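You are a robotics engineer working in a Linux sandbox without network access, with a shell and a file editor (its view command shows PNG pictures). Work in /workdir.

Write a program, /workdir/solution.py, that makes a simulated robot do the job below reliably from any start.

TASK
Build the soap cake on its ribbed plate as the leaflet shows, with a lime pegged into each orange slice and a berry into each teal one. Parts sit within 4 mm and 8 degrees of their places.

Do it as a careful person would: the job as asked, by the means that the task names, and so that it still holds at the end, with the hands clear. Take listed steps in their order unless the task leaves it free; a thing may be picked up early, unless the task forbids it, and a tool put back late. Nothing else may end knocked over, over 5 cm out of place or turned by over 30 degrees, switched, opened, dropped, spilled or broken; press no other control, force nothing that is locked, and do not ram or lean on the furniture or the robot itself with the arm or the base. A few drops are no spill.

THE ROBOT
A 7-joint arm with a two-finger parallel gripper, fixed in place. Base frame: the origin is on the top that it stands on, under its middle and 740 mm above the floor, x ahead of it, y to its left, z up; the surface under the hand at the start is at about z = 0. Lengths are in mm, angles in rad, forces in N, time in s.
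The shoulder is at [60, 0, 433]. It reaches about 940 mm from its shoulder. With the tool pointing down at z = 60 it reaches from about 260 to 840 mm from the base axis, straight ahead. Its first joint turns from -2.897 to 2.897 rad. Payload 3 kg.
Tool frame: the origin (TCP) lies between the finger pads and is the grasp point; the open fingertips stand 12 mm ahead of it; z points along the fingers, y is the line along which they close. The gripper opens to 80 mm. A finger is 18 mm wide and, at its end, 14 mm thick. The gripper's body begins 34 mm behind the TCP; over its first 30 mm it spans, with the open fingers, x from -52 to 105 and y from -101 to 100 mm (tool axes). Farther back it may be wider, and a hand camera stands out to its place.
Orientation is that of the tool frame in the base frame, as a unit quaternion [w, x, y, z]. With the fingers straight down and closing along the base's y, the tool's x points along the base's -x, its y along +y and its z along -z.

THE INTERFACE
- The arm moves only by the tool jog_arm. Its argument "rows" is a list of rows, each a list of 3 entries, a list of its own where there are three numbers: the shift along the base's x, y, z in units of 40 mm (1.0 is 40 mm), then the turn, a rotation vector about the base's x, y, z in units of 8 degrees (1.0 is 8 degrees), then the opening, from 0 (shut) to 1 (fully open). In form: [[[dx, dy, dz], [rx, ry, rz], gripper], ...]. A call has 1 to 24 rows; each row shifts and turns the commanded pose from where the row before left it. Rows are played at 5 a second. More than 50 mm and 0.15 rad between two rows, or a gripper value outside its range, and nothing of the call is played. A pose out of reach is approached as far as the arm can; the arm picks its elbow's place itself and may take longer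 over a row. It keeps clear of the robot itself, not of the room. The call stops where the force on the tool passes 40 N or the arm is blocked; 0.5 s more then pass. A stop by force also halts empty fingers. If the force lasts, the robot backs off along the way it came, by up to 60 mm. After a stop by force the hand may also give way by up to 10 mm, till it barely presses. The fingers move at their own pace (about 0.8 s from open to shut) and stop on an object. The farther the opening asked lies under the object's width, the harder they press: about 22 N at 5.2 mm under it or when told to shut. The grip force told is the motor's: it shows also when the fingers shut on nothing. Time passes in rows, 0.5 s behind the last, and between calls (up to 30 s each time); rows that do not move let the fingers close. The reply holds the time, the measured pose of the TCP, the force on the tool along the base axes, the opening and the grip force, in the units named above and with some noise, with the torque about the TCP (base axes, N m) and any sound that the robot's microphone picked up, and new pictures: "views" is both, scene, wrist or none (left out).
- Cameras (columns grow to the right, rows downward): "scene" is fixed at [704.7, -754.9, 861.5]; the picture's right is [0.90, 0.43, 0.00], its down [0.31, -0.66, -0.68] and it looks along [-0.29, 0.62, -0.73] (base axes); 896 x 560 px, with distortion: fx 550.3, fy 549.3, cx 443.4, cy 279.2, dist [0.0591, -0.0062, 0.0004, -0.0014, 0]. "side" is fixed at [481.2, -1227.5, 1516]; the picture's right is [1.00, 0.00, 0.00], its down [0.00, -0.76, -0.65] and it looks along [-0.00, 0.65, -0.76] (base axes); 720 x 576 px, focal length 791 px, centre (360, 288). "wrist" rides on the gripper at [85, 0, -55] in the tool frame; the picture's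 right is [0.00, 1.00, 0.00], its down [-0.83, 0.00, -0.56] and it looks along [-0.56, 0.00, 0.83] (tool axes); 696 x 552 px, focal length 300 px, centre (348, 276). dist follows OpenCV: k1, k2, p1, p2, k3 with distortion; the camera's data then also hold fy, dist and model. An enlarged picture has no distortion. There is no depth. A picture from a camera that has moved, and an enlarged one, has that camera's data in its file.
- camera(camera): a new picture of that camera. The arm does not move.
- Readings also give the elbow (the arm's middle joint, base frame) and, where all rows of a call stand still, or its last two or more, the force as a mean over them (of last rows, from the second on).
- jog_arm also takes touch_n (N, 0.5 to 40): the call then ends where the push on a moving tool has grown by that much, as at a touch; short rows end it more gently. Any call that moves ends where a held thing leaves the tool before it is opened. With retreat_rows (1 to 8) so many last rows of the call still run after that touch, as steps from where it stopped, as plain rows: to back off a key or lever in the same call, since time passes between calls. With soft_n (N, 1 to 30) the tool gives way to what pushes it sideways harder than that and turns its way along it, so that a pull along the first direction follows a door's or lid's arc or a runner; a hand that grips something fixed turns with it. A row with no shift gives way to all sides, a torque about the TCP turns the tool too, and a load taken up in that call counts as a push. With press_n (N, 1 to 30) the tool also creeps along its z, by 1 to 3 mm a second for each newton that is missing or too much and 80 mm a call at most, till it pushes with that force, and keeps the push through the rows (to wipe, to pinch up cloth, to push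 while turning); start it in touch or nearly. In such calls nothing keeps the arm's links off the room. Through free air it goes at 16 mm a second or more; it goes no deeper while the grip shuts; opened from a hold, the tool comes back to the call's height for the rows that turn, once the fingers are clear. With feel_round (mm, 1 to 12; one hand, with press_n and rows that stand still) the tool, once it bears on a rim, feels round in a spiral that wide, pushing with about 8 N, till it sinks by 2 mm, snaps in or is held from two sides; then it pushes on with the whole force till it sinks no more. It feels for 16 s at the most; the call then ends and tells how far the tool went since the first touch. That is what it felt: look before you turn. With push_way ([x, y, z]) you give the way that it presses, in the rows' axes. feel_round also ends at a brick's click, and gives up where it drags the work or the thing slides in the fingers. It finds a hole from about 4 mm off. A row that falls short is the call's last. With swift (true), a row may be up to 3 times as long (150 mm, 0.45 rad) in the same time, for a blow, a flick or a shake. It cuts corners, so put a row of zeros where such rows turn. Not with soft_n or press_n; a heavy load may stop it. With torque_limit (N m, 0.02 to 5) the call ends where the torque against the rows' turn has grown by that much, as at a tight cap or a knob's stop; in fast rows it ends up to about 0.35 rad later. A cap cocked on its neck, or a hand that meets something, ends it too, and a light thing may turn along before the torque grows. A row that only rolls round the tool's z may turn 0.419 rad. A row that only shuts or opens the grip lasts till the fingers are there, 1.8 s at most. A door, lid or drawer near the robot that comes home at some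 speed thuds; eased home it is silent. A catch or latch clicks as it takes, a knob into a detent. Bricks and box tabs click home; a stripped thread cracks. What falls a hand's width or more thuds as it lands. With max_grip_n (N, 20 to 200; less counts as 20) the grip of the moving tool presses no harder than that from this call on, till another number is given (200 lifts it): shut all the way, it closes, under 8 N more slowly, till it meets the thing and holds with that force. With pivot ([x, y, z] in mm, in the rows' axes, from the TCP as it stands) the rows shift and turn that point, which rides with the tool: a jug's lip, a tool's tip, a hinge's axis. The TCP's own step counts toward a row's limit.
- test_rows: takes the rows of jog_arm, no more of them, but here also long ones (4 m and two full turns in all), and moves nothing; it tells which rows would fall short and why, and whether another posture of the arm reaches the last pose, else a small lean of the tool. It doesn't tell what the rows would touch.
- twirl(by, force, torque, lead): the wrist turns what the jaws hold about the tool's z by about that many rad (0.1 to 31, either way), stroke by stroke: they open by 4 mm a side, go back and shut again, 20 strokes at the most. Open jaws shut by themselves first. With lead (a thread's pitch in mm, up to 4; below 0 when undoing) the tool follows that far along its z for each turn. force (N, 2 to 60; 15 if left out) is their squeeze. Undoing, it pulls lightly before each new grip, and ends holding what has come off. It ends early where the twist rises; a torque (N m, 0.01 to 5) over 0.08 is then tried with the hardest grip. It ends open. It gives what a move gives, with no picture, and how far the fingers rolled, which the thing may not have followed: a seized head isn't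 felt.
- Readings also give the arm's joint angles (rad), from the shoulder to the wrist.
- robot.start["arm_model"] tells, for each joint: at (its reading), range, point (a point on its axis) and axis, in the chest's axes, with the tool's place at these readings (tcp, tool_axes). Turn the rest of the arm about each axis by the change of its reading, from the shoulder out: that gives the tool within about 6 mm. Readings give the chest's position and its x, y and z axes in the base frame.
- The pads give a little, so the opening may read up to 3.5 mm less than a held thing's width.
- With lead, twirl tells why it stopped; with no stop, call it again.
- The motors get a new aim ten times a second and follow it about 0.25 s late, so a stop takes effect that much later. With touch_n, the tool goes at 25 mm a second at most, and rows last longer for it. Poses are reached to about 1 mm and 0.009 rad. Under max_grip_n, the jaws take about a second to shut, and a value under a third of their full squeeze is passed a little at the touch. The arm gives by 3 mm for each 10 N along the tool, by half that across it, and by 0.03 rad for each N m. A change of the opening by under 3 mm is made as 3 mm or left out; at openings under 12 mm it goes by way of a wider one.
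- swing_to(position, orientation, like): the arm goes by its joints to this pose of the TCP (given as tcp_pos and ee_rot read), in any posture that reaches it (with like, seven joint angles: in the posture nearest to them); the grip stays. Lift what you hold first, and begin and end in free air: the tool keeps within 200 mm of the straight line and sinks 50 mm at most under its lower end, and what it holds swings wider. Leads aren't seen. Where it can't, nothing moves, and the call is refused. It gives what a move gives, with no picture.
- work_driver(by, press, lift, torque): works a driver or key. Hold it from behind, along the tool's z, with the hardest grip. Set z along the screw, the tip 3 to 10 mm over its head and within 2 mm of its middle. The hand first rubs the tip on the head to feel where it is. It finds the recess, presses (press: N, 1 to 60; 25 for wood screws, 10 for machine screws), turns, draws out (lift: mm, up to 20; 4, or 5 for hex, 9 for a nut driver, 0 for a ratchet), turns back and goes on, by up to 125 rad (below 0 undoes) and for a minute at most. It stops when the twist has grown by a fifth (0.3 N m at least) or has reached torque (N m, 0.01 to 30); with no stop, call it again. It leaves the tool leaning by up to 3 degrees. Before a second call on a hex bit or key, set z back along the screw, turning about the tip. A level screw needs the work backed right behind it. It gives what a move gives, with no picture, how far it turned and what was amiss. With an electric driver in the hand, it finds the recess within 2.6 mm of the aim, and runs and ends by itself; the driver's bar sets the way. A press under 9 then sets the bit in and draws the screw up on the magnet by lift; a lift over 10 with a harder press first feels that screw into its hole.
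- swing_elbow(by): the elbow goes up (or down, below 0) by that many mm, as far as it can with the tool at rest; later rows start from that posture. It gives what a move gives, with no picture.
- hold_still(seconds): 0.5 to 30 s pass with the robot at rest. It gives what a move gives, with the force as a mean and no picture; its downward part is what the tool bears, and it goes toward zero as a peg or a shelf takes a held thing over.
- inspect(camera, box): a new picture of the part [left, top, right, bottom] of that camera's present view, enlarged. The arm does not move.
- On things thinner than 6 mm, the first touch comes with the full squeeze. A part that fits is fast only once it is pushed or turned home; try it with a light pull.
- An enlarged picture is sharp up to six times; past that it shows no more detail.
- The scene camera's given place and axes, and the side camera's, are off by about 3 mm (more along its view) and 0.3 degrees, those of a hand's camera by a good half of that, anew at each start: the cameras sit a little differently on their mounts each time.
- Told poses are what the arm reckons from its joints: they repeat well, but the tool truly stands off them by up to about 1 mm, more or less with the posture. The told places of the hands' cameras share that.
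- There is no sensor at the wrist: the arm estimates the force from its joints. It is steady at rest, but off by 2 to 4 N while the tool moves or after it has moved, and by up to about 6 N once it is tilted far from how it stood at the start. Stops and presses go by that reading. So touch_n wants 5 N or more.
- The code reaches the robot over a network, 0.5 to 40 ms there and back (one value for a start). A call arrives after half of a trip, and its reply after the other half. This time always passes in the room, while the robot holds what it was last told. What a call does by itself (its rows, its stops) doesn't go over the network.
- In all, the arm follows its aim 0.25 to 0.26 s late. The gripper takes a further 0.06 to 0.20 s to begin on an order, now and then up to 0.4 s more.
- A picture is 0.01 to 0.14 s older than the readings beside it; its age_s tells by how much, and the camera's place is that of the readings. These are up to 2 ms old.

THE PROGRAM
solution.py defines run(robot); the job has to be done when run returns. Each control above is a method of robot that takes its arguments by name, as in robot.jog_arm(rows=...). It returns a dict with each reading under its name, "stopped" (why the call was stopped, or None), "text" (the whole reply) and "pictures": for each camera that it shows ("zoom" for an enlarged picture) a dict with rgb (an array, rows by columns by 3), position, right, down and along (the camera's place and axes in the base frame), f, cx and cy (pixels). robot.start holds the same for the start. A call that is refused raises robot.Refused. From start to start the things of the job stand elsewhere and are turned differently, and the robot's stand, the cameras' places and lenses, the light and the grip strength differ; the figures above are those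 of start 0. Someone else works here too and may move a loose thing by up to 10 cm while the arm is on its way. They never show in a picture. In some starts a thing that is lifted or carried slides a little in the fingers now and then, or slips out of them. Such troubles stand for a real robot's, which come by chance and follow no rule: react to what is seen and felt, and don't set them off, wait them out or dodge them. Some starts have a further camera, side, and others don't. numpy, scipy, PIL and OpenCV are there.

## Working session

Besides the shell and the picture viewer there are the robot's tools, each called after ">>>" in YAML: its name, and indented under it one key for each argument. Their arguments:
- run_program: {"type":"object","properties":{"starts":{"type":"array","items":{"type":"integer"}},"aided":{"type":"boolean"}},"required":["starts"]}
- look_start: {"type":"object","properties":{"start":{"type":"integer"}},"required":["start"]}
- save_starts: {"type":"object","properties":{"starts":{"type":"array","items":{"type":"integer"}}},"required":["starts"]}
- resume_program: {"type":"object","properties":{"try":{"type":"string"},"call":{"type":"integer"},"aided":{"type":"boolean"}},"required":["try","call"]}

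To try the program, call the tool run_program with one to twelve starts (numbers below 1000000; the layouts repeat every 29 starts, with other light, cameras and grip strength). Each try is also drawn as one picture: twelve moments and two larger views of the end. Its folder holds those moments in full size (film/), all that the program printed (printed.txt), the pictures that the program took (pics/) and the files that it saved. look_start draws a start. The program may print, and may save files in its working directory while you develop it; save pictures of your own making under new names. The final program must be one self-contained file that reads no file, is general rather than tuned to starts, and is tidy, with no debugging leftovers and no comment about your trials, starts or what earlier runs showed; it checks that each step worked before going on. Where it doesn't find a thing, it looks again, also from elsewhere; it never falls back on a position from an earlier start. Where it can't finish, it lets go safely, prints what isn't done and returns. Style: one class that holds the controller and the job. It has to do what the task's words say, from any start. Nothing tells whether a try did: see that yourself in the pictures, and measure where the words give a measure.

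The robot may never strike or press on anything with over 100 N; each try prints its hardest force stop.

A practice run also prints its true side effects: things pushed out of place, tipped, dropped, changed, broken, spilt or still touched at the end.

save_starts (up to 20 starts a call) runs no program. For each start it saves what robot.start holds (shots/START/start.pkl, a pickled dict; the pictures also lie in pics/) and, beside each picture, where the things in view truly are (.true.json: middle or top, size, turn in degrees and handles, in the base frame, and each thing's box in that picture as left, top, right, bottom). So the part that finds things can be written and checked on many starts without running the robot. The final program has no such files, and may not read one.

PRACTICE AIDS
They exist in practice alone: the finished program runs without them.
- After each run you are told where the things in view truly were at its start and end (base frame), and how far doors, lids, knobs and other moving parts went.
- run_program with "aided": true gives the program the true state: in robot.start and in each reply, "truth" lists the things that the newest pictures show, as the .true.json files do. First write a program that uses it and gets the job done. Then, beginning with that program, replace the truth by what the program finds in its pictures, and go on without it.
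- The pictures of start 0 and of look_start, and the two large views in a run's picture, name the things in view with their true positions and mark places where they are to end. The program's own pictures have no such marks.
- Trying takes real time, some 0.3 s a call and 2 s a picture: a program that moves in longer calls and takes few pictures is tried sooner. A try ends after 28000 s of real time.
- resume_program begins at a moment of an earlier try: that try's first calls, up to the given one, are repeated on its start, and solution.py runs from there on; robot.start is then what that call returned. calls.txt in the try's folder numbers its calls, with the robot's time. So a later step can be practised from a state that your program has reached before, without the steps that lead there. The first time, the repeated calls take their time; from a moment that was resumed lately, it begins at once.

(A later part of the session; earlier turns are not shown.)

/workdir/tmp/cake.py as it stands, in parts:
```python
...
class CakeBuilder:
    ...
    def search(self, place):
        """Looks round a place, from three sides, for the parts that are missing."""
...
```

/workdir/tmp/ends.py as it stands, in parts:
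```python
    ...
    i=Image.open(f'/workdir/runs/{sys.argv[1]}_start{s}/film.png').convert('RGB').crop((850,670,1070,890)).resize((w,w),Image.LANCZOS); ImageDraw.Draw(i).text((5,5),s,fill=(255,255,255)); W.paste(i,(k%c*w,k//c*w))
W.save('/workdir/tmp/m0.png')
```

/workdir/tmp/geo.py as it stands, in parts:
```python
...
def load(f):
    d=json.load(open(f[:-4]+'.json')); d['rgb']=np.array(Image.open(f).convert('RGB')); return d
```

```bash
cd /workdir && cat src/1_base.py | sed -n 60,400p
```

```text
def length(vector):
    return np.linalg.norm(vector, axis=-1)


def unit(vector):
    return vector / (length(vector)[..., None] + 1e-12)


def steps(count):
    return np.arange(count) * 2 * np.pi / count


def ring(radius, z, count):
    return np.c_[radius * np.cos(steps(count)), radius * np.sin(steps(count)), np.full(count, z)]


def lathe(profile, count=24):
    return np.concatenate([ring(radius, z, count) for radius, z in profile])


def lattice(*axes):
    return np.stack(np.meshgrid(*axes, indexing="ij"), -1).reshape(-1, len(axes)).astype(float)


def skin(box, spacing):
    """Points on the faces of a box, given as its ranges along x, y and z."""
    points = lattice(*[np.linspace(low, high, int(np.ceil((high - low) / spacing)) + 1) for low, high in box])
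    return points[(np.isclose(points, points.min(0)) | np.isclose(points, points.max(0))).any(1)]


# ---------------------------------------------------------------- the things

MAT_SIZE, MAT_TOP = (836, 330), 9.0
BOARD_SIZE, BOARD_TOP = (210, 162), 25.0
PLATE_FLOOR, RIB_TOP = 25.0, 27.7
SLICE_HEIGHT, SLICE_RADIUS, SLICE_HOLE, STRIPE_TOP = 40.0, 56.0, 2.6, 18.8
CORE_HEIGHT, CORE_RADIUS = 57.7, 27.15
PEG_LENGTH, HOLE_RADIUS = 12.0, 3.7
RECIPE = ("orange", "teal", "core", "lime", "berry", "cream")
SLICES, TOPPINGS, ROUND = ("orange", "teal"), ("lime", "berry", "cream"), ("core", "berry", "cream")


def slice_shape(bottom=0.2):
    angles = np.linspace(-1, 1, 9) * np.arcsin(29.5 / 80.5)
    rim = np.r_[[[-26.4, -10.05], [-26.4, 10.05]], np.c_[80.5 * np.cos(angles) - 54.25, 80.5 * np.sin(angles)]]
    return [np.concatenate([np.c_[rim, np.full(len(rim), z)] for z in (bottom, SLICE_HEIGHT - 0.2)])]


def lime_shape():
    a = np.linspace(0, np.pi, 21)
    faces = [np.c_[side * (0.1 + 6.35 * np.sin(a) ** 1.16), 23.05 * np.cos(a), 12.6 + height * np.sin(a)]
             for side, height in ((-1, 19.05), (0, 19.65), (1, 19.05))]
    return [np.concatenate(faces), lathe([(7.2, 12.4), (7.2, 14.3)], 16), peg_shape(2.75)]


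def peg_shape(radius):
    return lathe([(radius - 0.8, 0.1), (radius, 1.3), (radius, 13)], 12)


# A shape is a list of convex pieces. Its origin is under its middle; a slice's x points to its wide end.
SHAPES = {
    "orange": slice_shape(),
    "teal": slice_shape(),
    "orange top": slice_shape(STRIPE_TOP),
    "teal top": slice_shape(STRIPE_TOP),
    "core": [lathe([(CORE_RADIUS, 0.2), (CORE_RADIUS, CORE_HEIGHT - 0.2)], 48)],
    "lime": lime_shape(),
    "berry": [lathe([(4.7, 11.6), (7.4, 13.1), (9.6, 15.6), (9.9, 19.6), (9.9, 24.1), (9.2, 28.1), (5.5, 33.1)]),
              peg_shape(2.5)],
    "cream": [lathe([(13.3, 12), (15.3, 14), (16.5, 17), (16.4, 21), (12.7, 29), (0.5, 43)]), peg_shape(2.7)],
    "plate": [lathe([(93.8, 27.1), (93.8, 29.3)], 64)],
}
CORNERS = {kind: np.concatenate(pieces) for kind, pieces in SHAPES.items()}
MIDDLE = {kind: (points.min(0) + points.max(0)) / 2 for kind, points in CORNERS.items()}
REACH = {kind: length(CORNERS[kind] - MIDDLE[kind]).max() for kind in SHAPES}
HOLES = {"orange": (SLICE_HOLE, 0, SLICE_HEIGHT), "teal": (SLICE_HOLE, 0, SLICE_HEIGHT), "core": (0, 0, CORE_HEIGHT)}
# The ways in which a kind can rest on a flat top, upright first.
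SLICE_RESTS = [np.eye(4), turn(Y, -90 * DEG), turn(X, 90 * DEG) @ turn(Z, 22.5 * DEG),
               turn(X, -90 * DEG) @ turn(Z, -22.5 * DEG), turn(Y, 90 * DEG)]
RESTS = {
    "orange": SLICE_RESTS,
    "teal": SLICE_RESTS,
    "core": [np.eye(4), turn(Y, 90 * DEG)],
    "lime": [np.eye(4), turn(Y, 94 * DEG) @ turn(Z, 4 * DEG), turn(Y, 125 * DEG), turn(Y, np.pi)],
    "berry": [np.eye(4), turn(Y, 65 * DEG), turn(Y, 90 * DEG), turn(Y, np.pi)],
    "cream": [np.eye(4), turn(Y, 48 * DEG), turn(Y, 128 * DEG)],
}
# Hue from and to (degrees), saturation from and to, least brightness; after white balance.
COLOURS = {
    "orange": (24, 42, 0.57, 1.1, 0.12),
    "teal": (158, 186, 0.36, 1.1, 0.07),
    "core": (325, 372, 0.17, 0.46, 0.2),
    "lime": (88, 148, 0.27, 1.1, 0.1),
    "berry": (335, 370, 0.47, 1.1, 0.08),
    "cream": (15, 75, 0.08, 0.34, 0.15),
    "wood": (24, 44, 0.24, 0.57, 0.2),
    "plate": (0, 360, -1, 0.15, 0.5),
}


def middle(kind, pose):
    return carry(pose, MIDDLE[kind])


def turned_in_place(kind, pose, vector):
    return shift(middle(kind, pose)) @ turn(vector) @ shift(-middle(kind, pose)) @ pose


def besides(things, others):
    return [thing for thing in things if all(thing is not other for other in others)]


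def distance_between(kind, one, other):
    """The farthest that any point of a part moves from one pose to the other."""
    return length(carry(one, CORNERS[kind]) - carry(other, CORNERS[kind])).max()


# ---------------------------------------------------------------- the robot

SHOULDER = np.array([60.0, 0, 433])
# The joints' ranges, cut down so that the arm does not lean far back, fold right up or flip its wrist.
LIMITS = np.array([[-2.862, 2.862], [-0.95, 1.727], [-2.862, 2.862], [0.105, 3.0],
                   [-2.25, 2.25], [-0.575, 3.124], [-3.647, 2.076]])
# The slab that the robot stands on and the boss on its front are boxes; its column is given by heights and radii.
STAND, BOSS = np.array([(-197, 148), (-128, 215), (65, 98)]), np.array([(60, 155), (-19, 19), (120, 160)])
COLUMN = ((65, 98, 170, 260), (55, 92, 82, 93))
MAST = np.array([-169, 180])
BODY_GAP, FINGER_BODY_GAP, HOUSING_GAP, MAST_GAP = 4.4, 11, 136, 92
PAD_MIDDLE, PAD_REACH, PAD_CORNER = 3.5 * Z, (6.7, 9.8), 7.5
# Boxes in the tool frame; a finger's y counts from its pad's face.
FINGER_BOXES = (((-9, 9), (0, 14), (-5, 12)), ((-10, 10), (3, 20), (-13, -5)), ((-10.5, 10.5), (7, 26), (-34, -13)))
BODY_BOXES = (((-19, 19), (-102, 102), (-50, -34)), ((-27, 27), (-102, 102), (-105, -50)),
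              ((-52, -20), (-16, 16), (-82, -45)), ((-42, 42), (-88, 105), (-160, -105)))
# The camera and its stalk: middle, pitch and half sizes.
CAMERA_BOXES = (((92.3, 0, -65.8), -34 * DEG, (13, 13, 12)), ((57, 0, -84), -20 * DEG, (29, 6, 6)))
WRIST_BALLS = (((0, 0, 0), 62), ((0, 75, 0), 55), ((0, -75, 0), 55),
               ((-88, 0, -42), 56), ((-88, 0, 0), 58), ((-88, 0, 50), 50))
FINGER_SKIN = np.concatenate([skin(box, 4.5) for box in FINGER_BOXES])
BODY_SKIN = np.concatenate([skin(box, 14) for box in BODY_BOXES]
                           + [carry(shift(centre) @ turn(Y, pitch), skin(np.outer(half, (-1, 1)), 13))
                              for centre, pitch, half in CAMERA_BOXES])
BOWL = lathe([(np.cos(a), -np.sin(a)) for a in np.arange(0, 91, 15) * DEG], 20)


def finger_points(opening, stride=1):
    one = FINGER_SKIN[::stride] + Y * np.asarray(opening)[..., None, None] / 2
    return np.concatenate([one, one * [1, -1, 1]], -2)


def upright_axes(tool):
    """Axes with z up and y along the line on which the fingers close."""
    return frame(np.cross(tool[:3, 1], Z), tool[:3, 1], Z, (0, 0, 0))


def hand_points(width, load):
    """The hand and the points of its load, in the tool frame."""
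    return np.concatenate([BODY_SKIN, finger_points(width, 3), np.reshape(load, (-1, 3))])


def arm_frames(joints):
    """The frames of the elbow, the wrist and the tool at these joint angles."""
    q = np.moveaxis(np.asarray(joints, float), -1, 0)
    elbow = shift(SHOULDER) @ turn(Z, q[0]) @ turn(Y, q[1]) @ turn(Z, q[2]) @ shift([82.5, 0, 316]) @ turn(Y, q[3])
    wrist = elbow @ shift([-82.5, 0, 384]) @ turn(Z, q[4]) @ turn(Y, q[5])
    return elbow, wrist, wrist @ shift([-88, 0, 207]) @ turn(Z, q[6])


def arm_points(joints):
    """The undersides of balls that wrap the forearm and the wrist."""
    elbow, wrist, _ = arm_frames(joints)
    balls = [(carry(wrist, centre), radius) for centre, radius in WRIST_BALLS]
    balls += [(carry(elbow, (-82.5, 0, z)), 85) for z in (60, 170, 280)]
    return np.concatenate([centre[..., None, :] + radius * BOWL for centre, radius in balls], -2)


def body_room(points):
    """How far, up to 40 mm, the nearest of the points (the last axis but one) lies from the robot's own body."""
    room, near = np.full(points.shape[:-1], 40.0), points[..., 0] < STAND[0, 1] + 45
    points = points[near]
    column = np.hypot(length(points[:, :2] - SHOULDER[:2]), np.maximum(points[:, 2] - SHOULDER[2], 0))
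    boxes = [length(points - np.clip(points, *box.T)) for box in (STAND, BOSS)]
    room[near] = np.min([column - np.interp(points[:, 2], *COLUMN), *boxes], 0)
    return np.minimum(room.min(-1), 40)


def hand_body_room(tools, opening, stride=1):
    """How much farther the hand stays from the robot's own body than it has to."""
    return np.minimum(body_room(carry(tools, finger_points(opening, stride))) - FINGER_BODY_GAP,
                      body_room(carry(tools, BODY_SKIN[::2 * stride - 1])) - BODY_GAP)


def arm_body_room(joints):
    """The room to spare from the arm to the body, the elbow to the mast and the wrist's housing to the shoulder's."""
    elbow, wrist, _ = arm_frames(joints)
    shoulder = shift(SHOULDER) @ turn(Z, joints[..., 0])
    housing = carry(np.linalg.inv(shoulder) @ wrist, 100 * Y)
    upper_arm = carry(shoulder @ turn(Y, joints[..., 1]), 250 * Z), carry(elbow, 55 * Y), carry(elbow, -55 * Y)
    return np.min([body_room(arm_points(joints)) - BODY_GAP,
                   *(length(point[..., :2] - MAST) - MAST_GAP for point in upper_arm),
                   length(housing - np.clip(housing, -60 * Y, 80 * Y)) - HOUSING_GAP], 0)


def postures(tool):
    """Joint angles that reach a tool pose, for many settings of the last joint."""
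    q7 = np.linspace(LIMITS[6, 0], LIMITS[6, 1], 300)
    wrist = tool @ turn(Z, -q7) @ shift([88, 0, -207])
    span = np.einsum("nji,nj->ni", wrist[:, :3, :3], wrist[:, :3, 3] - SHOULDER)
    upper, lower = np.hypot(82.5, 316), np.hypot(82.5, 384)
    bend = ((span ** 2).sum(1) - upper ** 2 - lower ** 2) / (2 * upper * lower)
    q4 = np.arccos(np.clip(bend, -1, 1)) + np.arctan2(82.5, 316) + np.arctan2(82.5, 384)
    across, along = 82.5 * np.cos(q4) - 316 * np.sin(q4) - 82.5, 82.5 * np.sin(q4) + 316 * np.cos(q4) + 384
    sine = -span[:, 1] / across
    valid = (np.abs(bend) < 0.9995) & (np.abs(sine) < 1)
    if not valid.any():
        return np.empty((0, 7))
    q5 = np.arcsin(sine[valid])
    q5, twice = np.r_[q5, np.copysign(np.pi, q5) - q5], np.tile(np.flatnonzero(valid), 2)
    q7, wrist, span, q4, across, along = (a[twice] for a in (q7, wrist, span, q4, across, along))
    q6 = np.arctan2(across * np.cos(q5), along) - np.arctan2(span[:, 0], span[:, 2])
    q6 = (q6 + 1.8) % (2 * np.pi) - 1.8
    top = wrist @ turn(Y, -q6) @ turn(Z, -q5) @ turn(Y, -q4)
    found = np.concatenate([np.c_[np.arctan2(side * top[:, 1, 2], side * top[:, 0, 2]), side * tilt(top),
                                  np.arctan2(side * top[:, 2, 1], -side * top[:, 2, 0]), q4, q5, q6, q7]
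                            for side in (1, -1)])
    return found[((found > LIMITS[:, 0] + 0.04) & (found < LIMITS[:, 1] - 0.04)).all(1)]


def awkwardness(joints):
    """Low for postures with the elbow up, the wrist straight and every joint away from its limits."""
    room = np.minimum(joints - LIMITS[:, 0], LIMITS[:, 1] - joints)
    return (0.5 * joints[..., 2] ** 2 + 0.15 * joints[..., 4] ** 2 + 20 * (np.maximum(0, 0.3 - room) ** 2).sum(-1)
            + 8 * np.maximum(0, 0.9 - joints[..., 3]) ** 2 + 4 * np.maximum(0, np.abs(joints[..., 4]) - 1.35))
```

```bash
cd /workdir && cat tmp/dev_run.py | head -120; python - <<'E'
import json,glob,numpy as np
for f in sorted(glob.glob('/workdir/runs/053_start284/pics/*_zoom.json')):
    d=json.load(open(f)); p=np.array(d['position']); a=np.array(d['along'])
    t=(np.array([815,400,30])-p); 
    if np.linalg.norm(t)<260 and np.linalg.norm(np.cross(t,a))<80: print(f[-13:],p.round(),a.round(2))
E
```

```text
"""dev wrapper: runs cake.CakeBuilder with a log (log.txt), overlays (dbg/) and state pickles"""
import sys,os,time,pickle,traceback,builtins,importlib.util
import numpy as np
def make(robot,opts):
    src=open('/workdir/tmp/cake.py').read(); open('cake_used.py','w').write(src)
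    import types; cake=types.ModuleType('cake'); exec(compile(src,'cake_used.py','exec'),cake.__dict__); sys.modules['cake']=cake
    g=cake.__dict__; cv2=cake.cv2; R=cake.Record
    np.set_printoptions(precision=1,suppress=True,linewidth=250)
    os.makedirs('dbg',exist_ok=True); LOG=open('log.txt','w'); SW=open('swings.txt','w'); N=[0]; SET=[]; B=[]
    def log(*a):
        print(f"{B[0].reading['t']:6.0f}",*a,file=LOG,flush=True)
    def pr(*a):
        log('###',*a); SET.append(' '.join(map(str,a)))
    g['print']=pr
    def slim(v): return R(**{**vars(v),'masks':{},'outlines':{},'image':cv2.imencode('.jpg',v.image,[1,97,cv2.IMWRITE_JPEG_SAMPLING_FACTOR,cv2.IMWRITE_JPEG_SAMPLING_FACTOR_444])[1]})
    def save(tag,**d):
        N[0]+=1; pickle.dump(d,open(f'dbg/{N[0]:03d}_{tag}.pkl','wb')); return f'#{N[0]}'
    def desc(T): return f"{T[:3,3].round()} lean {180-np.degrees(cake.tilt(T)):.0f} cam {np.degrees(np.arcsin(np.clip(T[2,0],-1,1))):.0f} sl {np.degrees(np.arcsin(T[2,1])):.0f}"
    def pdesc(k,T): return f"{k} {cake.middle(k,T)} t{np.degrees(cake.tilt(T)):.0f} h{np.degrees(np.arctan2(T[1,0],T[0,0])):.0f}"
    of,oh,orec=cake.fit,cake.locate_hole,cake.recognise; inner=[0]
    def fit(views,kind,pose,info,slack=6.0):
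        r=of(views,kind,pose,info,slack)
        if not inner[0]:
            who=sys._getframe(1).f_code.co_name; who=sys._getframe(2).f_code.co_name if who in('fit_closely','<genexpr>','<listcomp>') else who
            A=views[0].tool[:3,:3] if who=='check_load' else np.eye(3)
            log('  fit',who,kind,save(who,views=[slim(v) for v in views],kind=kind,before=pose,after=r[0],info=info,slack=slack),'d',A.T@(cake.middle(kind,r[0])-cake.middle(kind,pose)),'r',A.T@np.degrees(cake.turn_between(pose,r[0])),f'sup {r[1]:.2f}')
        return r
    def rec(views,kind,place):
        inner[0]+=1
        try: r=orec(views,kind,place)
        finally: inner[0]-=1
        log('  rec',pdesc(kind,r[0]),f'sup {r[1]:.2f} n{len(views)}',save('rec',views=[slim(v) for v in views],kind=kind,place=place,before=r[0],after=r[0])); return r
    def hole(views,place,doubt):
        r=oh(views,place,doubt); log('  hole',sys._getframe(1).f_code.co_name,save('hole',views=[slim(v) for v in views],place=place,found=r),None if r is None else r-place); return r
    ohand=cake.fit_in_hand
    def hand(view,kind,pose):
        inner[0]+=1
        try: r=ohand(view,kind,pose); sup=of([view],kind,r,np.eye(6)*1e6,1.0)[1]
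        finally: inner[0]-=1
        A=view.tool[:3,:3]
        log('  fit check_load',kind,save('hand',views=[slim(view)],kind=kind,before=pose,after=r),'d',A.T@(cake.middle(kind,r)-cake.middle(kind,pose)),'r',A.T@np.degrees(cake.turn_between(pose,r)),f'sup {sup:.2f}'); return r
    g['fit'],g['locate_hole'],g['recognise'],g['fit_in_hand']=fit,hole,rec,hand
    class Dev(cake.CakeBuilder):
        def state(s): return dict(plate=s.plate,mat=s.mat,leaflet=s.leaflet,furniture=R(origin=s.furniture.origin,height=cv2.imencode('.png',np.round(s.furniture.height*10).astype(np.uint16))[1],grown={}),parts=s.parts,slots=s.slots,gains=s.gains,correction=s.correction,mount=s.mount,failed=s.failed,joints=s.joints)
        def survey(s):
            super().survey(); log('survey',len(s.parts),'plate',s.plate[:2,3],'corr',s.correction[:3,3],'gains',s.gains)
        def next_pick(s):
            tag=save('state',**s.state()); t=time.time(); part,p=super().next_pick()
            log('PICK',pdesc(part.kind,part.pose),f"cost {p.cost:.1f} w{p.width:.0f}/{p.opening:.0f}",desc(p.tool),f'way {p.way[-1,:2].round()}' if p.way[:,:2].any() else '','->',p.delivery.goal[:3,3].round(),f't{np.degrees(cake.tilt(p.delivery.goal)):.0f} l{180-np.degrees(cake.tilt(p.delivery.tool)):.0f} {time.time()-t:.0f}s',tag,'call',CALLS[0]); return part,p
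        def set_grip(s,o):
            super().set_grip(o)
            if o==0: log('  closed',s.reading['width'],s.reading['gripper_force'])
        def descend(s,tool,st,*a):
            r=super().descend(tool,st,*a); log('  descend',desc(tool) if sys._getframe(1).f_code.co_name!='reach_for' else '',f'to {st[-1][0]:.1f} short {r:.1f} err',(s.tool[:2,3]-tool[:2,3]),f"{np.degrees(cake.length(cake.turn_between(tool,s.tool))):.1f}deg F",np.array(s.reading['force']),'STOP' if s.reading['stopped'] else ''); return r
        def search(s,place):
            log('SEARCH',place.round(),{k:s.missing(k) for k in cake.RECIPE if s.missing(k)}); super().search(place)
        def inspect(s):
            log('INSPECT'); return super().inspect()
        def step(s):
            if sum('no grasp' in x for x in SET[-3:])==3 or opts.get('until') and opts['until'](s) or time.time()-T0>opts.get('limit',3600) and not s.load:
                if s.slots: log('CUT',save('state',**s.state()),len(s.empty_slots()))
                SET.append('CUT'); return True
            return super().step()
    CALLS=[0]; T0=time.time()
    class Rob:
        def __getattr__(s,n):
            a=getattr(robot,n)
            if n in('start','Refused'): return a
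            def f(**k):
                CALLS[0]+=1
                try: r=a(**k)
                except robot.Refused as e: log('  REFUSED',n,str(e)[:60],B[0].joints.round(2).tolist(),np.round(k.get('like',0),2).tolist()); raise
                if n=='swing_to': print(np.round(B[0].joints,3).tolist(),np.round(k['like'],3).tolist(),np.round(r['joint angles'],3).tolist(),file=SW,flush=True)
                if r.get('stopped') and not(n=='jog_arm' and k.get('touch_n') and 'as much as was asked' in r['stopped']): log('  stopped',n,r['stopped'][:200],r.get('force'))
                if n=='test_rows' and 'would fall short' in r['text']: log('  test_rows',r['text'][:300])
                return r
            return f
    b=Dev(Rob()); B.append(b); return b,cake,log,SET
def run(robot,**opts):
    t0=time.time(); b,cake,log,SET=make(robot,opts)
    try:
        if opts.get('prepare'): opts['prepare'](b,cake,log)
        b.build()
    except Exception:
        log(traceback.format_exc()); print(traceback.format_exc()[-400:])
    import resource; print(f"{resource.getrusage(0).ru_maxrss//1024}MB {time.time()-t0:.0f}s",len(SET)-1,'setbacks;','CUT' if 'CUT' in SET else SET[-1][:150] if SET else '')
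332_zoom.json [848. 411. 224.] [ 0.04  0.03 -1.  ]
```

```bash
cd /workdir && sed -n 320,350p runs/053_start284/calls.txt | cut -c1-200; cat > tmp/zs.py <<'E'
"""zs.py RUNDIR n0 n1 : zoom/wrist pictures in a call range"""
import sys,json,glob,numpy as np,cv2
ims=[]
for f in sorted(glob.glob(f'/workdir/runs/{sys.argv[1]}/pics/*.json')):
    n=int(f.split('/')[-1].split('_')[0])
    if int(sys.argv[2])<=n<=int(sys.argv[3]) and 'true' not in f:
        d=json.load(open(f)); print(f.split('/')[-1],np.round(d['position']),np.round(d['along'],2),np.round(d['right'],2))
        i=cv2.imread(f[:-4]+'png'); i=cv2.resize(i,(400,int(400*i.shape[0]/i.shape[1]))); cv2.putText(i,str(n),(5,18),0,0.6,(0,255,255),2); ims.append(i)
h=max(i.shape[0] for i in ims); c=min(4,len(ims)); S=np.zeros(((len(ims)+c-1)//c*h,c*400,3),np.uint8)
for k,i in enumerate(ims): S[k//c*h:k//c*h+i.shape[0],k%c*400:k%c*400+400]=i
cv2.imwrite('/workdir/tmp/m0.png',S)
E
python tmp/zs.py 053_start284 330 342
```

```text
320 372.6 s inspect
321 375.5 s swing_to
322 376.5 s hold_still
323 376.5 s inspect
324 378.0 s swing_to
325 379.0 s hold_still
326 379.0 s inspect
327 381.6 s swing_to
328 382.6 s hold_still
329 382.6 s inspect
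330 385.5 s swing_to
331 386.5 s hold_still
332 386.5 s inspect
333 389.1 s swing_to
334 391.4 s swing_to
335 392.4 s hold_still
336 392.4 s inspect
337 394.2 s swing_to
338 395.2 s hold_still
339 395.2 s inspect
340 398.0 s swing_to
341 399.0 s hold_still
342 399.0 s inspect
343 401.3 s swing_to
344 402.3 s hold_still
345 402.3 s inspect
346 405.0 s swing_to
347 406.0 s hold_still
348 406.0 s inspect
349 408.9 s swing_to
350 409.9 s hold_still
332_zoom.json [848. 411. 224.] [ 0.04  0.03 -1.  ] [ 0.58 -0.82 -0.  ]
```

View /workdir/tmp/m0.png

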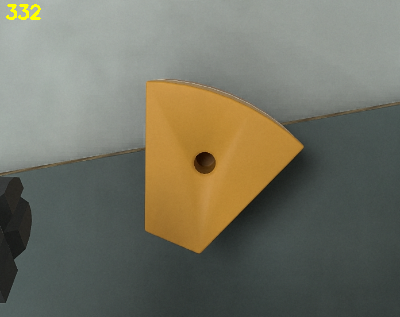

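```bash
cd /workdir && grep -v "inspect\|hold_still" runs/053_start284/calls.txt | awk '$1>150 && $1<325' | tr '\n' ';' | cut -c1-3500; echo; ls runs/053_start284/pics | grep json | tr '\n' ' ' | cut -c1-1500; ls runs/053_start284/film
```

```text
151 144.2 s jog_arm;152 145.6 s jog_arm;153 147.1 s jog_arm;154 148.2 s jog_arm;155 149.6 s jog_arm;157 151.5 s jog_arm;158 152.9 s swing_to;161 156.8 s swing_to;164 160.7 s swing_to;167 164.1 s jog_arm;168 166.9 s swing_to;169 169.5 s swing_to;170 172.1 s swing_to;173 173.2 s test_rows;174 175.9 s jog_arm;175 178.4 s jog_arm;176 179.7 s jog_arm;177 180.4 s jog_arm;178 182.2 s jog_arm;179 182.9 s jog_arm;180 184.8 s jog_arm;183 189.4 s swing_to;186 190.5 s test_rows;187 193.2 s jog_arm;188 194.3 s jog_arm;189 196.3 s jog_arm;190 197.4 s jog_arm;191 198.7 s jog_arm;194 201.9 s jog_arm;195 204.2 s swing_to;198 205.3 s test_rows;199 207.6 s jog_arm;200 210.1 s jog_arm;201 211.7 s jog_arm;202 212.4 s jog_arm;203 214.1 s jog_arm;204 214.8 s jog_arm;205 216.7 s jog_arm;208 220.0 s swing_to;209 221.7 s swing_to;212 222.9 s test_rows;213 225.6 s jog_arm;214 226.9 s jog_arm;215 228.8 s jog_arm;216 229.9 s jog_arm;217 231.4 s jog_arm;220 234.0 s jog_arm;221 236.2 s swing_to;224 237.3 s test_rows;225 239.6 s jog_arm;226 242.1 s jog_arm;227 243.6 s jog_arm;228 244.5 s jog_arm;229 246.4 s jog_arm;230 247.1 s jog_arm;231 249.0 s jog_arm;234 252.8 s swing_to;237 253.9 s test_rows;238 256.6 s jog_arm;239 257.8 s jog_arm;240 259.5 s jog_arm;241 260.4 s jog_arm;242 261.7 s jog_arm;245 265.0 s jog_arm;246 266.4 s swing_to;247 269.7 s swing_to;248 272.9 s swing_to;251 274.0 s test_rows;252 276.3 s jog_arm;253 278.8 s jog_arm;254 280.2 s jog_arm;255 281.0 s jog_arm;256 282.7 s jog_arm;257 283.4 s jog_arm;258 285.4 s jog_arm;261 288.3 s swing_to;262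 289.9 s swing_to;263 291.5 s swing_to;264 293.9 s swing_to;265 296.4 s swing_to;266 297.8 s swing_to;267 299.0 s swing_to;270 300.1 s test_rows;271 303.6 s jog_arm;272 304.9 s jog_arm;273 306.1 s jog_arm;274 307.2 s jog_arm;275 308.5 s jog_arm;277 311.7 s swing_to;280 315.6 s swing_to;283 319.4 s swing_to;286 322.5 s jog_arm;287 323.7 s swing_to;288 325.7 s swing_to;289 327.6 s swing_to;290 328.9 s swing_to;293 330.0 s test_rows;294 332.5 s jog_arm;295 335.0 s jog_arm;296 336.5 s jog_arm;297 337.2 s jog_arm;298 338.9 s jog_arm;299 339.7 s jog_arm;300 342.3 s jog_arm;303 347.3 s jog_arm;304 348.2 s jog_arm;305 350.8 s swing_to;306 353.5 s swing_to;307 356.2 s swing_to;309 357.2 s camera;310 360.4 s swing_to;312 361.4 s camera;313 363.7 s swing_to;314 365.9 s swing_to;316 366.9 s camera;317 369.5 s swing_to;318 371.6 s swing_to;321 375.5 s swing_to;324 378.0 s swing_to;

000_scene.json 000_side.json 000_wrist.json 004_wrist.json 005_zoom.json 010_wrist.json 011_zoom.json 016_wrist.json 017_zoom.json 021_wrist.json 022_zoom.json 026_zoom.json 031_zoom.json 037_zoom.json 042_zoom.json 043_zoom.json 044_zoom.json 045_zoom.json 046_zoom.json 047_zoom.json 048_zoom.json 052_zoom.json 053_zoom.json 054_zoom.json 055_zoom.json 056_zoom.json 057_zoom.json 058_zoom.json 062_zoom.json 063_zoom.json 064_zoom.json 065_zoom.json 066_zoom.json 067_zoom.json 068_zoom.json 073_zoom.json 074_zoom.json 075_zoom.json 076_zoom.json 077_zoom.json 078_zoom.json 079_zoom.json 080_zoom.json 092_zoom.json 093_zoom.json 094_zoom.json 095_zoom.json 096_zoom.json 097_zoom.json 098_zoom.json 099_zoom.json 104_zoom.json 105_zoom.json 106_zoom.json 107_zoom.json 108_zoom.json 109_zoom.json 110_zoom.json 111_zoom.json 112_zoom.json 115_zoom.json 116_zoom.json 117_zoom.json 121_zoom.json 122_zoom.json 123_zoom.json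 127_zoom.json 128_zoom.json 129_zoom.json 134_zoom.json 135_zoom.json 138_zoom.json 142_zoom.json 147_zoom.json 150_zoom.json 154_zoom.json 159_zoom.json 171_zoom.json 174_zoom.json 187_zoom.json 190_zoom.json 194_zoom.json 201_zoom.json 212_zoom.json 215_zoom.json 224_zoom.json 229_zoom.json 240_zoom.json 244_zoom.json 253_zoom.json 257_zoom.json 268_zoom.json 271_zoom.json 280_zoom.json 287_zoom.json 297_zoom.json 307_zoom.json 318_zoom.json 321_zoom.json 325_zoom.json 332_zoom.json 351_wrist.json 354_wrist.json 358_wrist.json 362_zoom.json 366_zoom.json 369_zoo
00_0s.png
01_35s.png
02_60s.png
03_96s.png
04_129s.png
05_182s.png
06_229s.png
07_320s.png
08_398s.png
09_548s.png
10_642s.png
11_749s.png
```

```bash
cd /workdir && cat > tmp/far.py <<'E'
"""all logged picks of far parts and what followed"""
import glob,re,numpy as np
for f in sorted(glob.glob('/workdir/runs/0[3-9]*_start*/log.txt')):
    L=open(f).read().split('\n')
    for i,l in enumerate(L):
        m=re.search(r'PICK (\w+) \[ *(\S+) +(\S+) +(\S+) *\] t(\d+) h(\S+) cost (\S+) w(\S+) (\[.*?\]) lean (\S+) cam (\S+) sl (\S+)',l)
        if not m: continue
        x,y=float(m[2]),float(m[3]); r=np.hypot(x-60,y)
        if r<835: continue
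        out='ok'; closed=''
        for k in L[i+1:]:
            if 'PICK' in k: break
            if 'closed' in k and not closed: closed=k.split()[2]
            if '###' in k and 'complete' not in k: out=k.split('###')[1][9:60]; break
        rel=(float(m[6])-np.degrees(np.arctan2(y,x-60))+180)%360-180
        print(f.split('/')[3],m[1],f'r{r:.0f} z{m[4]} t{m[5]} rel{rel:.0f} cost {m[7]} w{m[8]} lean {m[10]} cam {m[11]} sl {m[12]} closed {closed}',out)
E
python tmp/far.py | grep -v "does not show where\|has shifted"
```

```text
031_start175 orange r846 z24.1 t17 rel132 cost 7.2 w54/80 lean 42 cam 39 sl 12 closed 54.7 ok
031_start177 orange r842 z28.7 t0 rel6 cost 5.8 w54/68 lean 34 cam 34 sl -0 closed 54.9 ok
031_start180 orange r851 z28.3 t0 rel64 cost 5.0 w53/79 lean 41 cam 41 sl 0 closed 52.8 ok
031_start182 orange r844 z24.2 t10 rel-14 cost 6.6 w54/80 lean 35 cam 35 sl 2 closed 54.6 ok
031_start184 core r840 z38. t0 rel-19 cost 2.1 w54/80 lean 38 cam 38 sl 0 closed 54.1 ok
031_start187 core r847 z32.9 t11 rel22 cost 3.8 w54/80 lean 34 cam 34 sl 4 closed 54.1 ok
031_start188 core r856 z33. t10 rel22 cost 4.9 w54/80 lean 35 cam 35 sl 3 closed 54.1 ok
031_start189 core r856 z33.6 t13 rel23 cost 5.1 w54/80 lean 40 cam 40 sl 4 closed 54.0 ok
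031_start190 core r845 z37.1 t0 rel-17 cost 2.5 w54/80 lean 38 cam 38 sl 0 closed 53.9 ok
031_start192 core r865 z37.6 t0 rel-15 cost 4.7 w54/80 lean 37 cam 37 sl -0 closed 53.9 ok
034_start193 orange r838 z29. t0 rel156 cost 2.7 w54/80 lean 34 cam 34 sl -0 closed 54.7 ok
034_start194 orange r854 z28. t0 rel156 cost 4.6 w59/73 lean 30 cam 30 sl 0 closed 58.7 ok
034_start195 orange r850 z25.3 t20 rel149 cost 6.2 w54/80 lean 40 cam 37 sl 14 closed 54.8  the orange part slid in the fingers.
034_start195 core r840 z37.9 t0 rel-18 cost 2.1 w54/80 lean 38 cam 38 sl 0 closed 54.0  the core part slipped out of the fingers.
034_start195 core r840 z38. t0 rel-11 cost 2.1 w54/80 lean 38 cam 38 sl -0 closed 54.0  the core part slipped out of the fingers.
034_start195 core r838 z38. t0 rel-13 cost 2.0 w54/80 lean 30 cam 30 sl 0 closed 54.0 ok
034_start196 orange r855 z28.7 t0 rel136 cost 6.1 w54/80 lean 34 cam 34 sl -0 closed 54.5 ok
034_start197 core r856 z37.5 t0 rel-20 cost 3.5 w54/80 lean 37 cam 37 sl -0 closed 54.1 ok
034_start197 orange r850 z28.7 t0 rel-15 cost 6.4 w54/80 lean 37 cam 37 sl -0 closed 54.4 ok
034_start200 core r862 z34.3 t14 rel25 cost 6.1 w54/80 lean 40 cam 39 sl 4 closed 53.8 ok
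034_start201 core r847 z37.3 t0 rel-19 cost 2.6 w54/80 lean 38 cam 38 sl 0 closed 54.1 ok
034_start202 core r862 z37.8 t0 rel-24 cost 4.3 w54/80 lean 38 cam 38 sl 0 closed 53.9 ok
034_start202 orange r851 z28.7 t0 rel106 cost 13.5 w61/69 lean 45 cam 45 sl -0 closed 60.9 ok
034_start204 orange r846 z25.5 t17 rel132 cost 7.2 w54/80 lean 42 cam 39 sl 12 closed 54.8 ok
044_start205 orange r851 z28.2 t0 rel14 cost 10.9 w61/80 lean 34 cam 34 sl 0 closed 61.3 ok
044_start205 core r846 z34.6 t15 rel23 cost 4.0 w54/80 lean 38 cam 38 sl 5 closed 54.0 ok
044_start206 orange r843 z28.7 t0 rel6 cost 5.7 w54/80 lean 34 cam 34 sl -0 closed 54.7 ok
044_start207 core r858 z37.7 t0 rel-12 cost 3.8 w54/80 lean 38 cam 38 sl 0 closed 54.1 ok
044_start208 teal r836 z28.8 t0 rel-159 cost 6.9 w59/80 lean 30 cam 30 sl -0 closed 58.9 ok
044_start208 core r862 z37.4 t0 rel-17 cost 4.2 w54/80 lean 38 cam 38 sl 0 closed 53.9 ok
044_start209 orange r850 z28.9 t0 rel64 cost 4.9 w53/79 lean 41 cam 41 sl 0 closed 52.6 ok
044_start211 orange r844 z25.4 t12 rel-15 cost 6.3 w54/80 lean 34 cam 34 sl 3 closed 54.7 ok
044_start213 core r840 z38. t0 rel-19 cost 2.1 w54/80 lean 38 cam 38 sl -0 closed 54.0 ok
044_start214 core r845 z37.4 t0 rel-16 cost 2.5 w54/80 lean 38 cam 38 sl 0 closed 54.0 ok
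044_start215 core r835 z37.7 t0 rel-14 cost 1.8 w54/80 lean 30 cam 30 sl 0 closed 54.0 ok
044_start216 core r847 z33.3 t11 rel22 cost 3.7 w54/80 lean 34 cam 34 sl 3 closed 54.2 ok
045_start217 core r856 z32.8 t10 rel22 cost 4.8 w54/80 lean 35 cam 35 sl 3 closed 53.9 ok
045_start218 core r857 z34.3 t13 rel24 cost 5.1 w54/80 lean 40 cam 40 sl 4 closed 54.0 ok
045_start219 core r845 z37.6 t0 rel-14 cost 2.4 w54/80 lean 37 cam 37 sl 0 closed 54.0 ok
045_start221 core r865 z37.6 t0 rel-15 cost 4.8 w54/80 lean 38 cam 38 sl -0 closed 53.9 ok
045_start222 orange r838 z29.8 t0 rel156 cost 2.7 w54/80 lean 34 cam 34 sl -0 closed 54.9  the orange part slipped out of the fingers.
045_start223 orange r854 z28.5 t0 rel156 cost 4.6 w59/73 lean 30 cam 30 sl -0 closed 58.8 ok
045_start224 orange r849 z24.5 t20 rel149 cost 6.0 w54/80 lean 40 cam 37 sl 14 closed 54.7 ok
045_start224 core r839 z37.7 t0 rel-9 cost 2.1 w54/80 lean 38 cam 38 sl 0 closed 54.0 ok
045_start225 orange r854 z28.2 t0 rel136 cost 6.0 w54/80 lean 30 cam 30 sl 0 closed 54.5 ok
045_start226 core r857 z37.9 t0 rel-25 cost 3.6 w54/80 lean 38 cam 38 sl -0 closed 54.1 ok
045_start226 orange r851 z29. t0 rel-16 cost 6.6 w54/80 lean 37 cam 37 sl 0 closed 54.6 ok
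047_start229 core r862 z34.8 t14 rel25 cost 6.2 w54/80 lean 39 cam 39 sl 4 closed 54.0  the core part slipped out of the fingers.
047_start229 core r864 z34. t13 rel25 cost 6.4 w54/80 lean 40 cam 40 sl 4 closed 54.0 ok
047_start230 core r847 z37.7 t0 rel-19 cost 2.6 w54/80 lean 38 cam 38 sl 0 closed 53.9 ok
047_start231 core r862 z38. t0 rel-23 cost 4.3 w54/80 lean 38 cam 38 sl 0 closed 54.0 ok
047_start231 orange r851 z28.6 t0 rel105 cost 13.6 w61/69 lean 45 cam 45 sl -0 closed 60.8 ok
047_start233 orange r846 z23.8 t17 rel132 cost 7.3 w54/80 lean 42 cam 39 sl 12 closed 54.9 ok
047_start234 orange r851 z28.8 t0 rel14 cost 10.9 w61/80 lean 34 cam 34 sl -0 closed 61.2 ok
047_start234 core r846 z34.8 t15 rel23 cost 4.0 w54/80 lean 38 cam 38 sl 5 closed 53.9 ok
047_start235 orange r843 z28.4 t0 rel6 cost 5.7 w54/80 lean 34 cam 34 sl -0 closed 54.8 ok
047_start236 core r858 z37.3 t0 rel-12 cost 3.8 w54/80 lean 38 cam 38 sl 0 closed 54.2  the core part slipped out of the fingers.
047_start237 teal r836 z29.2 t0 rel-159 cost 6.9 w59/80 lean 30 cam 30 sl -0 closed 58.8 ok
047_start237 core r861 z37.4 t0 rel-16 cost 4.2 w54/80 lean 38 cam 38 sl 0 closed 54.0 ok
047_start238 orange r852 z29.5 t0 rel64 cost 5.1 w53/79 lean 41 cam 41 sl 0 closed   the fingers missed the orange part.
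047_start240 orange r844 z25.5 t11 rel-15 cost 6.3 w54/80 lean 34 cam 34 sl 3 closed 54.6 ok
050_start241 core r847 z35.7 t19 rel24 cost 4.4 w54/80 lean 35 cam 34 sl 6 closed 54.0 ok
050_start242 core r839 z37.5 t0 rel-18 cost 2.1 w54/80 lean 37 cam 37 sl 0 closed 54.0 ok
050_start243 core r846 z37.8 t0 rel-16 cost 2.5 w54/80 lean 38 cam 38 sl 0 closed 53.9 ok
050_start245 core r848 z33.3 t11 rel22 cost 3.8 w54/80 lean 34 cam 34 sl 4 closed 54.0 ok
050_start246 core r856 z32.3 t10 rel21 cost 4.9 w54/80 lean 35 cam 35 sl 3 closed 54.1 ok
050_start247 core r856 z33.9 t13 rel23 cost 5.1 w54/80 lean 40 cam 40 sl 4 closed 54.0 ok
050_start248 core r846 z37.6 t0 rel-13 cost 2.5 w54/80 lean 38 cam 38 sl 0 closed 54.0 ok
050_start250 core r864 z37.2 t0 rel-16 cost 4.6 w54/80 lean 37 cam 37 sl -0 closed 53.9 ok
050_start251 orange r837 z28.7 t0 rel156 cost 2.7 w54/80 lean 34 cam 34 sl -0 closed 54.8 ok
050_start252 orange r854 z28.7 t0 rel156 cost 4.4 w59/73 lean 30 cam 30 sl -0 closed 59.0 ok
051_start253 orange r849 z24.5 t20 rel149 cost 6.1 w54/80 lean 40 cam 37 sl 14 closed 54.5 ok
051_start253 core r839 z37.5 t0 rel-17 cost 2.0 w54/80 lean 38 cam 38 sl 0 closed 54.0 ok
051_start254 orange r854 z28.6 t0 rel136 cost 5.7 w54/68 lean 34 cam 34 sl -0 closed 54.4 ok
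051_start255 core r855 z37. t0 rel-24 cost 3.5 w54/80 lean 38 cam 38 sl 0 closed 54.0 ok
051_start255 orange r850 z27.4 t0 rel-16 cost 6.5 w54/80 lean 37 cam 37 sl 0 closed 54.5 ok
051_start259 core r847 z37.4 t0 rel-17 cost 2.6 w54/80 lean 38 cam 38 sl -0 closed 54.0 ok
051_start260 core r862 z37.9 t0 rel-23 cost 4.3 w54/80 lean 38 cam 38 sl 0 closed 53.9 ok
051_start260 orange r851 z28.7 t0 rel106 cost 13.5 w61/69 lean 45 cam 45 sl -0 closed 60.8 ok
051_start262 orange r848 z25.4 t17 rel132 cost 7.6 w54/80 lean 42 cam 39 sl 12 closed 54.7 ok
051_start263 orange r851 z28.8 t0 rel14 cost 10.9 w61/80 lean 34 cam 34 sl 0 closed 60.9 ok
051_start263 core r847 z34.7 t15 rel23 cost 4.0 w54/80 lean 39 cam 38 sl 5 closed 54.0 ok
051_start264 orange r842 z28.8 t0 rel6 cost 5.7 w54/68 lean 34 cam 34 sl 0 closed 54.7 ok
052_start265 core r858 z37.7 t0 rel-14 cost 3.8 w54/80 lean 38 cam 38 sl 0 closed 54.1 ok
052_start266 teal r837 z29.3 t0 rel-159 cost 2.7 w59/80 lean 30 cam 30 sl 0 closed 59.2 ok
052_start266 core r862 z37.9 t0 rel-17 cost 4.3 w54/80 lean 38 cam 38 sl 0 closed 54.0 ok
052_start267 orange r850 z28.6 t0 rel63 cost 4.9 w53/79 lean 41 cam 41 sl 0 closed 52.7 ok
052_start269 orange r844 z24. t11 rel-14 cost 6.5 w54/80 lean 34 cam 34 sl 2 closed 54.5 ok
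052_start270 core r847 z35.2 t19 rel19 cost 4.4 w54/80 lean 35 cam 34 sl 6 closed 54.0 ok
052_start271 core r840 z37.8 t0 rel-19 cost 2.1 w54/80 lean 38 cam 38 sl -0 closed 54.0 ok
052_start272 core r847 z37.9 t0 rel-17 cost 2.5 w54/80 lean 38 cam 38 sl 0 closed 53.9 ok
052_start274 core r847 z33.2 t11 rel21 cost 3.7 w54/80 lean 34 cam 34 sl 4 closed 54.0 ok
052_start275 core r856 z33. t11 rel22 cost 4.9 w54/80 lean 35 cam 35 sl 3 closed 54.1 ok
052_start276 core r856 z33.7 t13 rel23 cost 5.1 w54/80 lean 40 cam 40 sl 4 closed 54.1 ok
```

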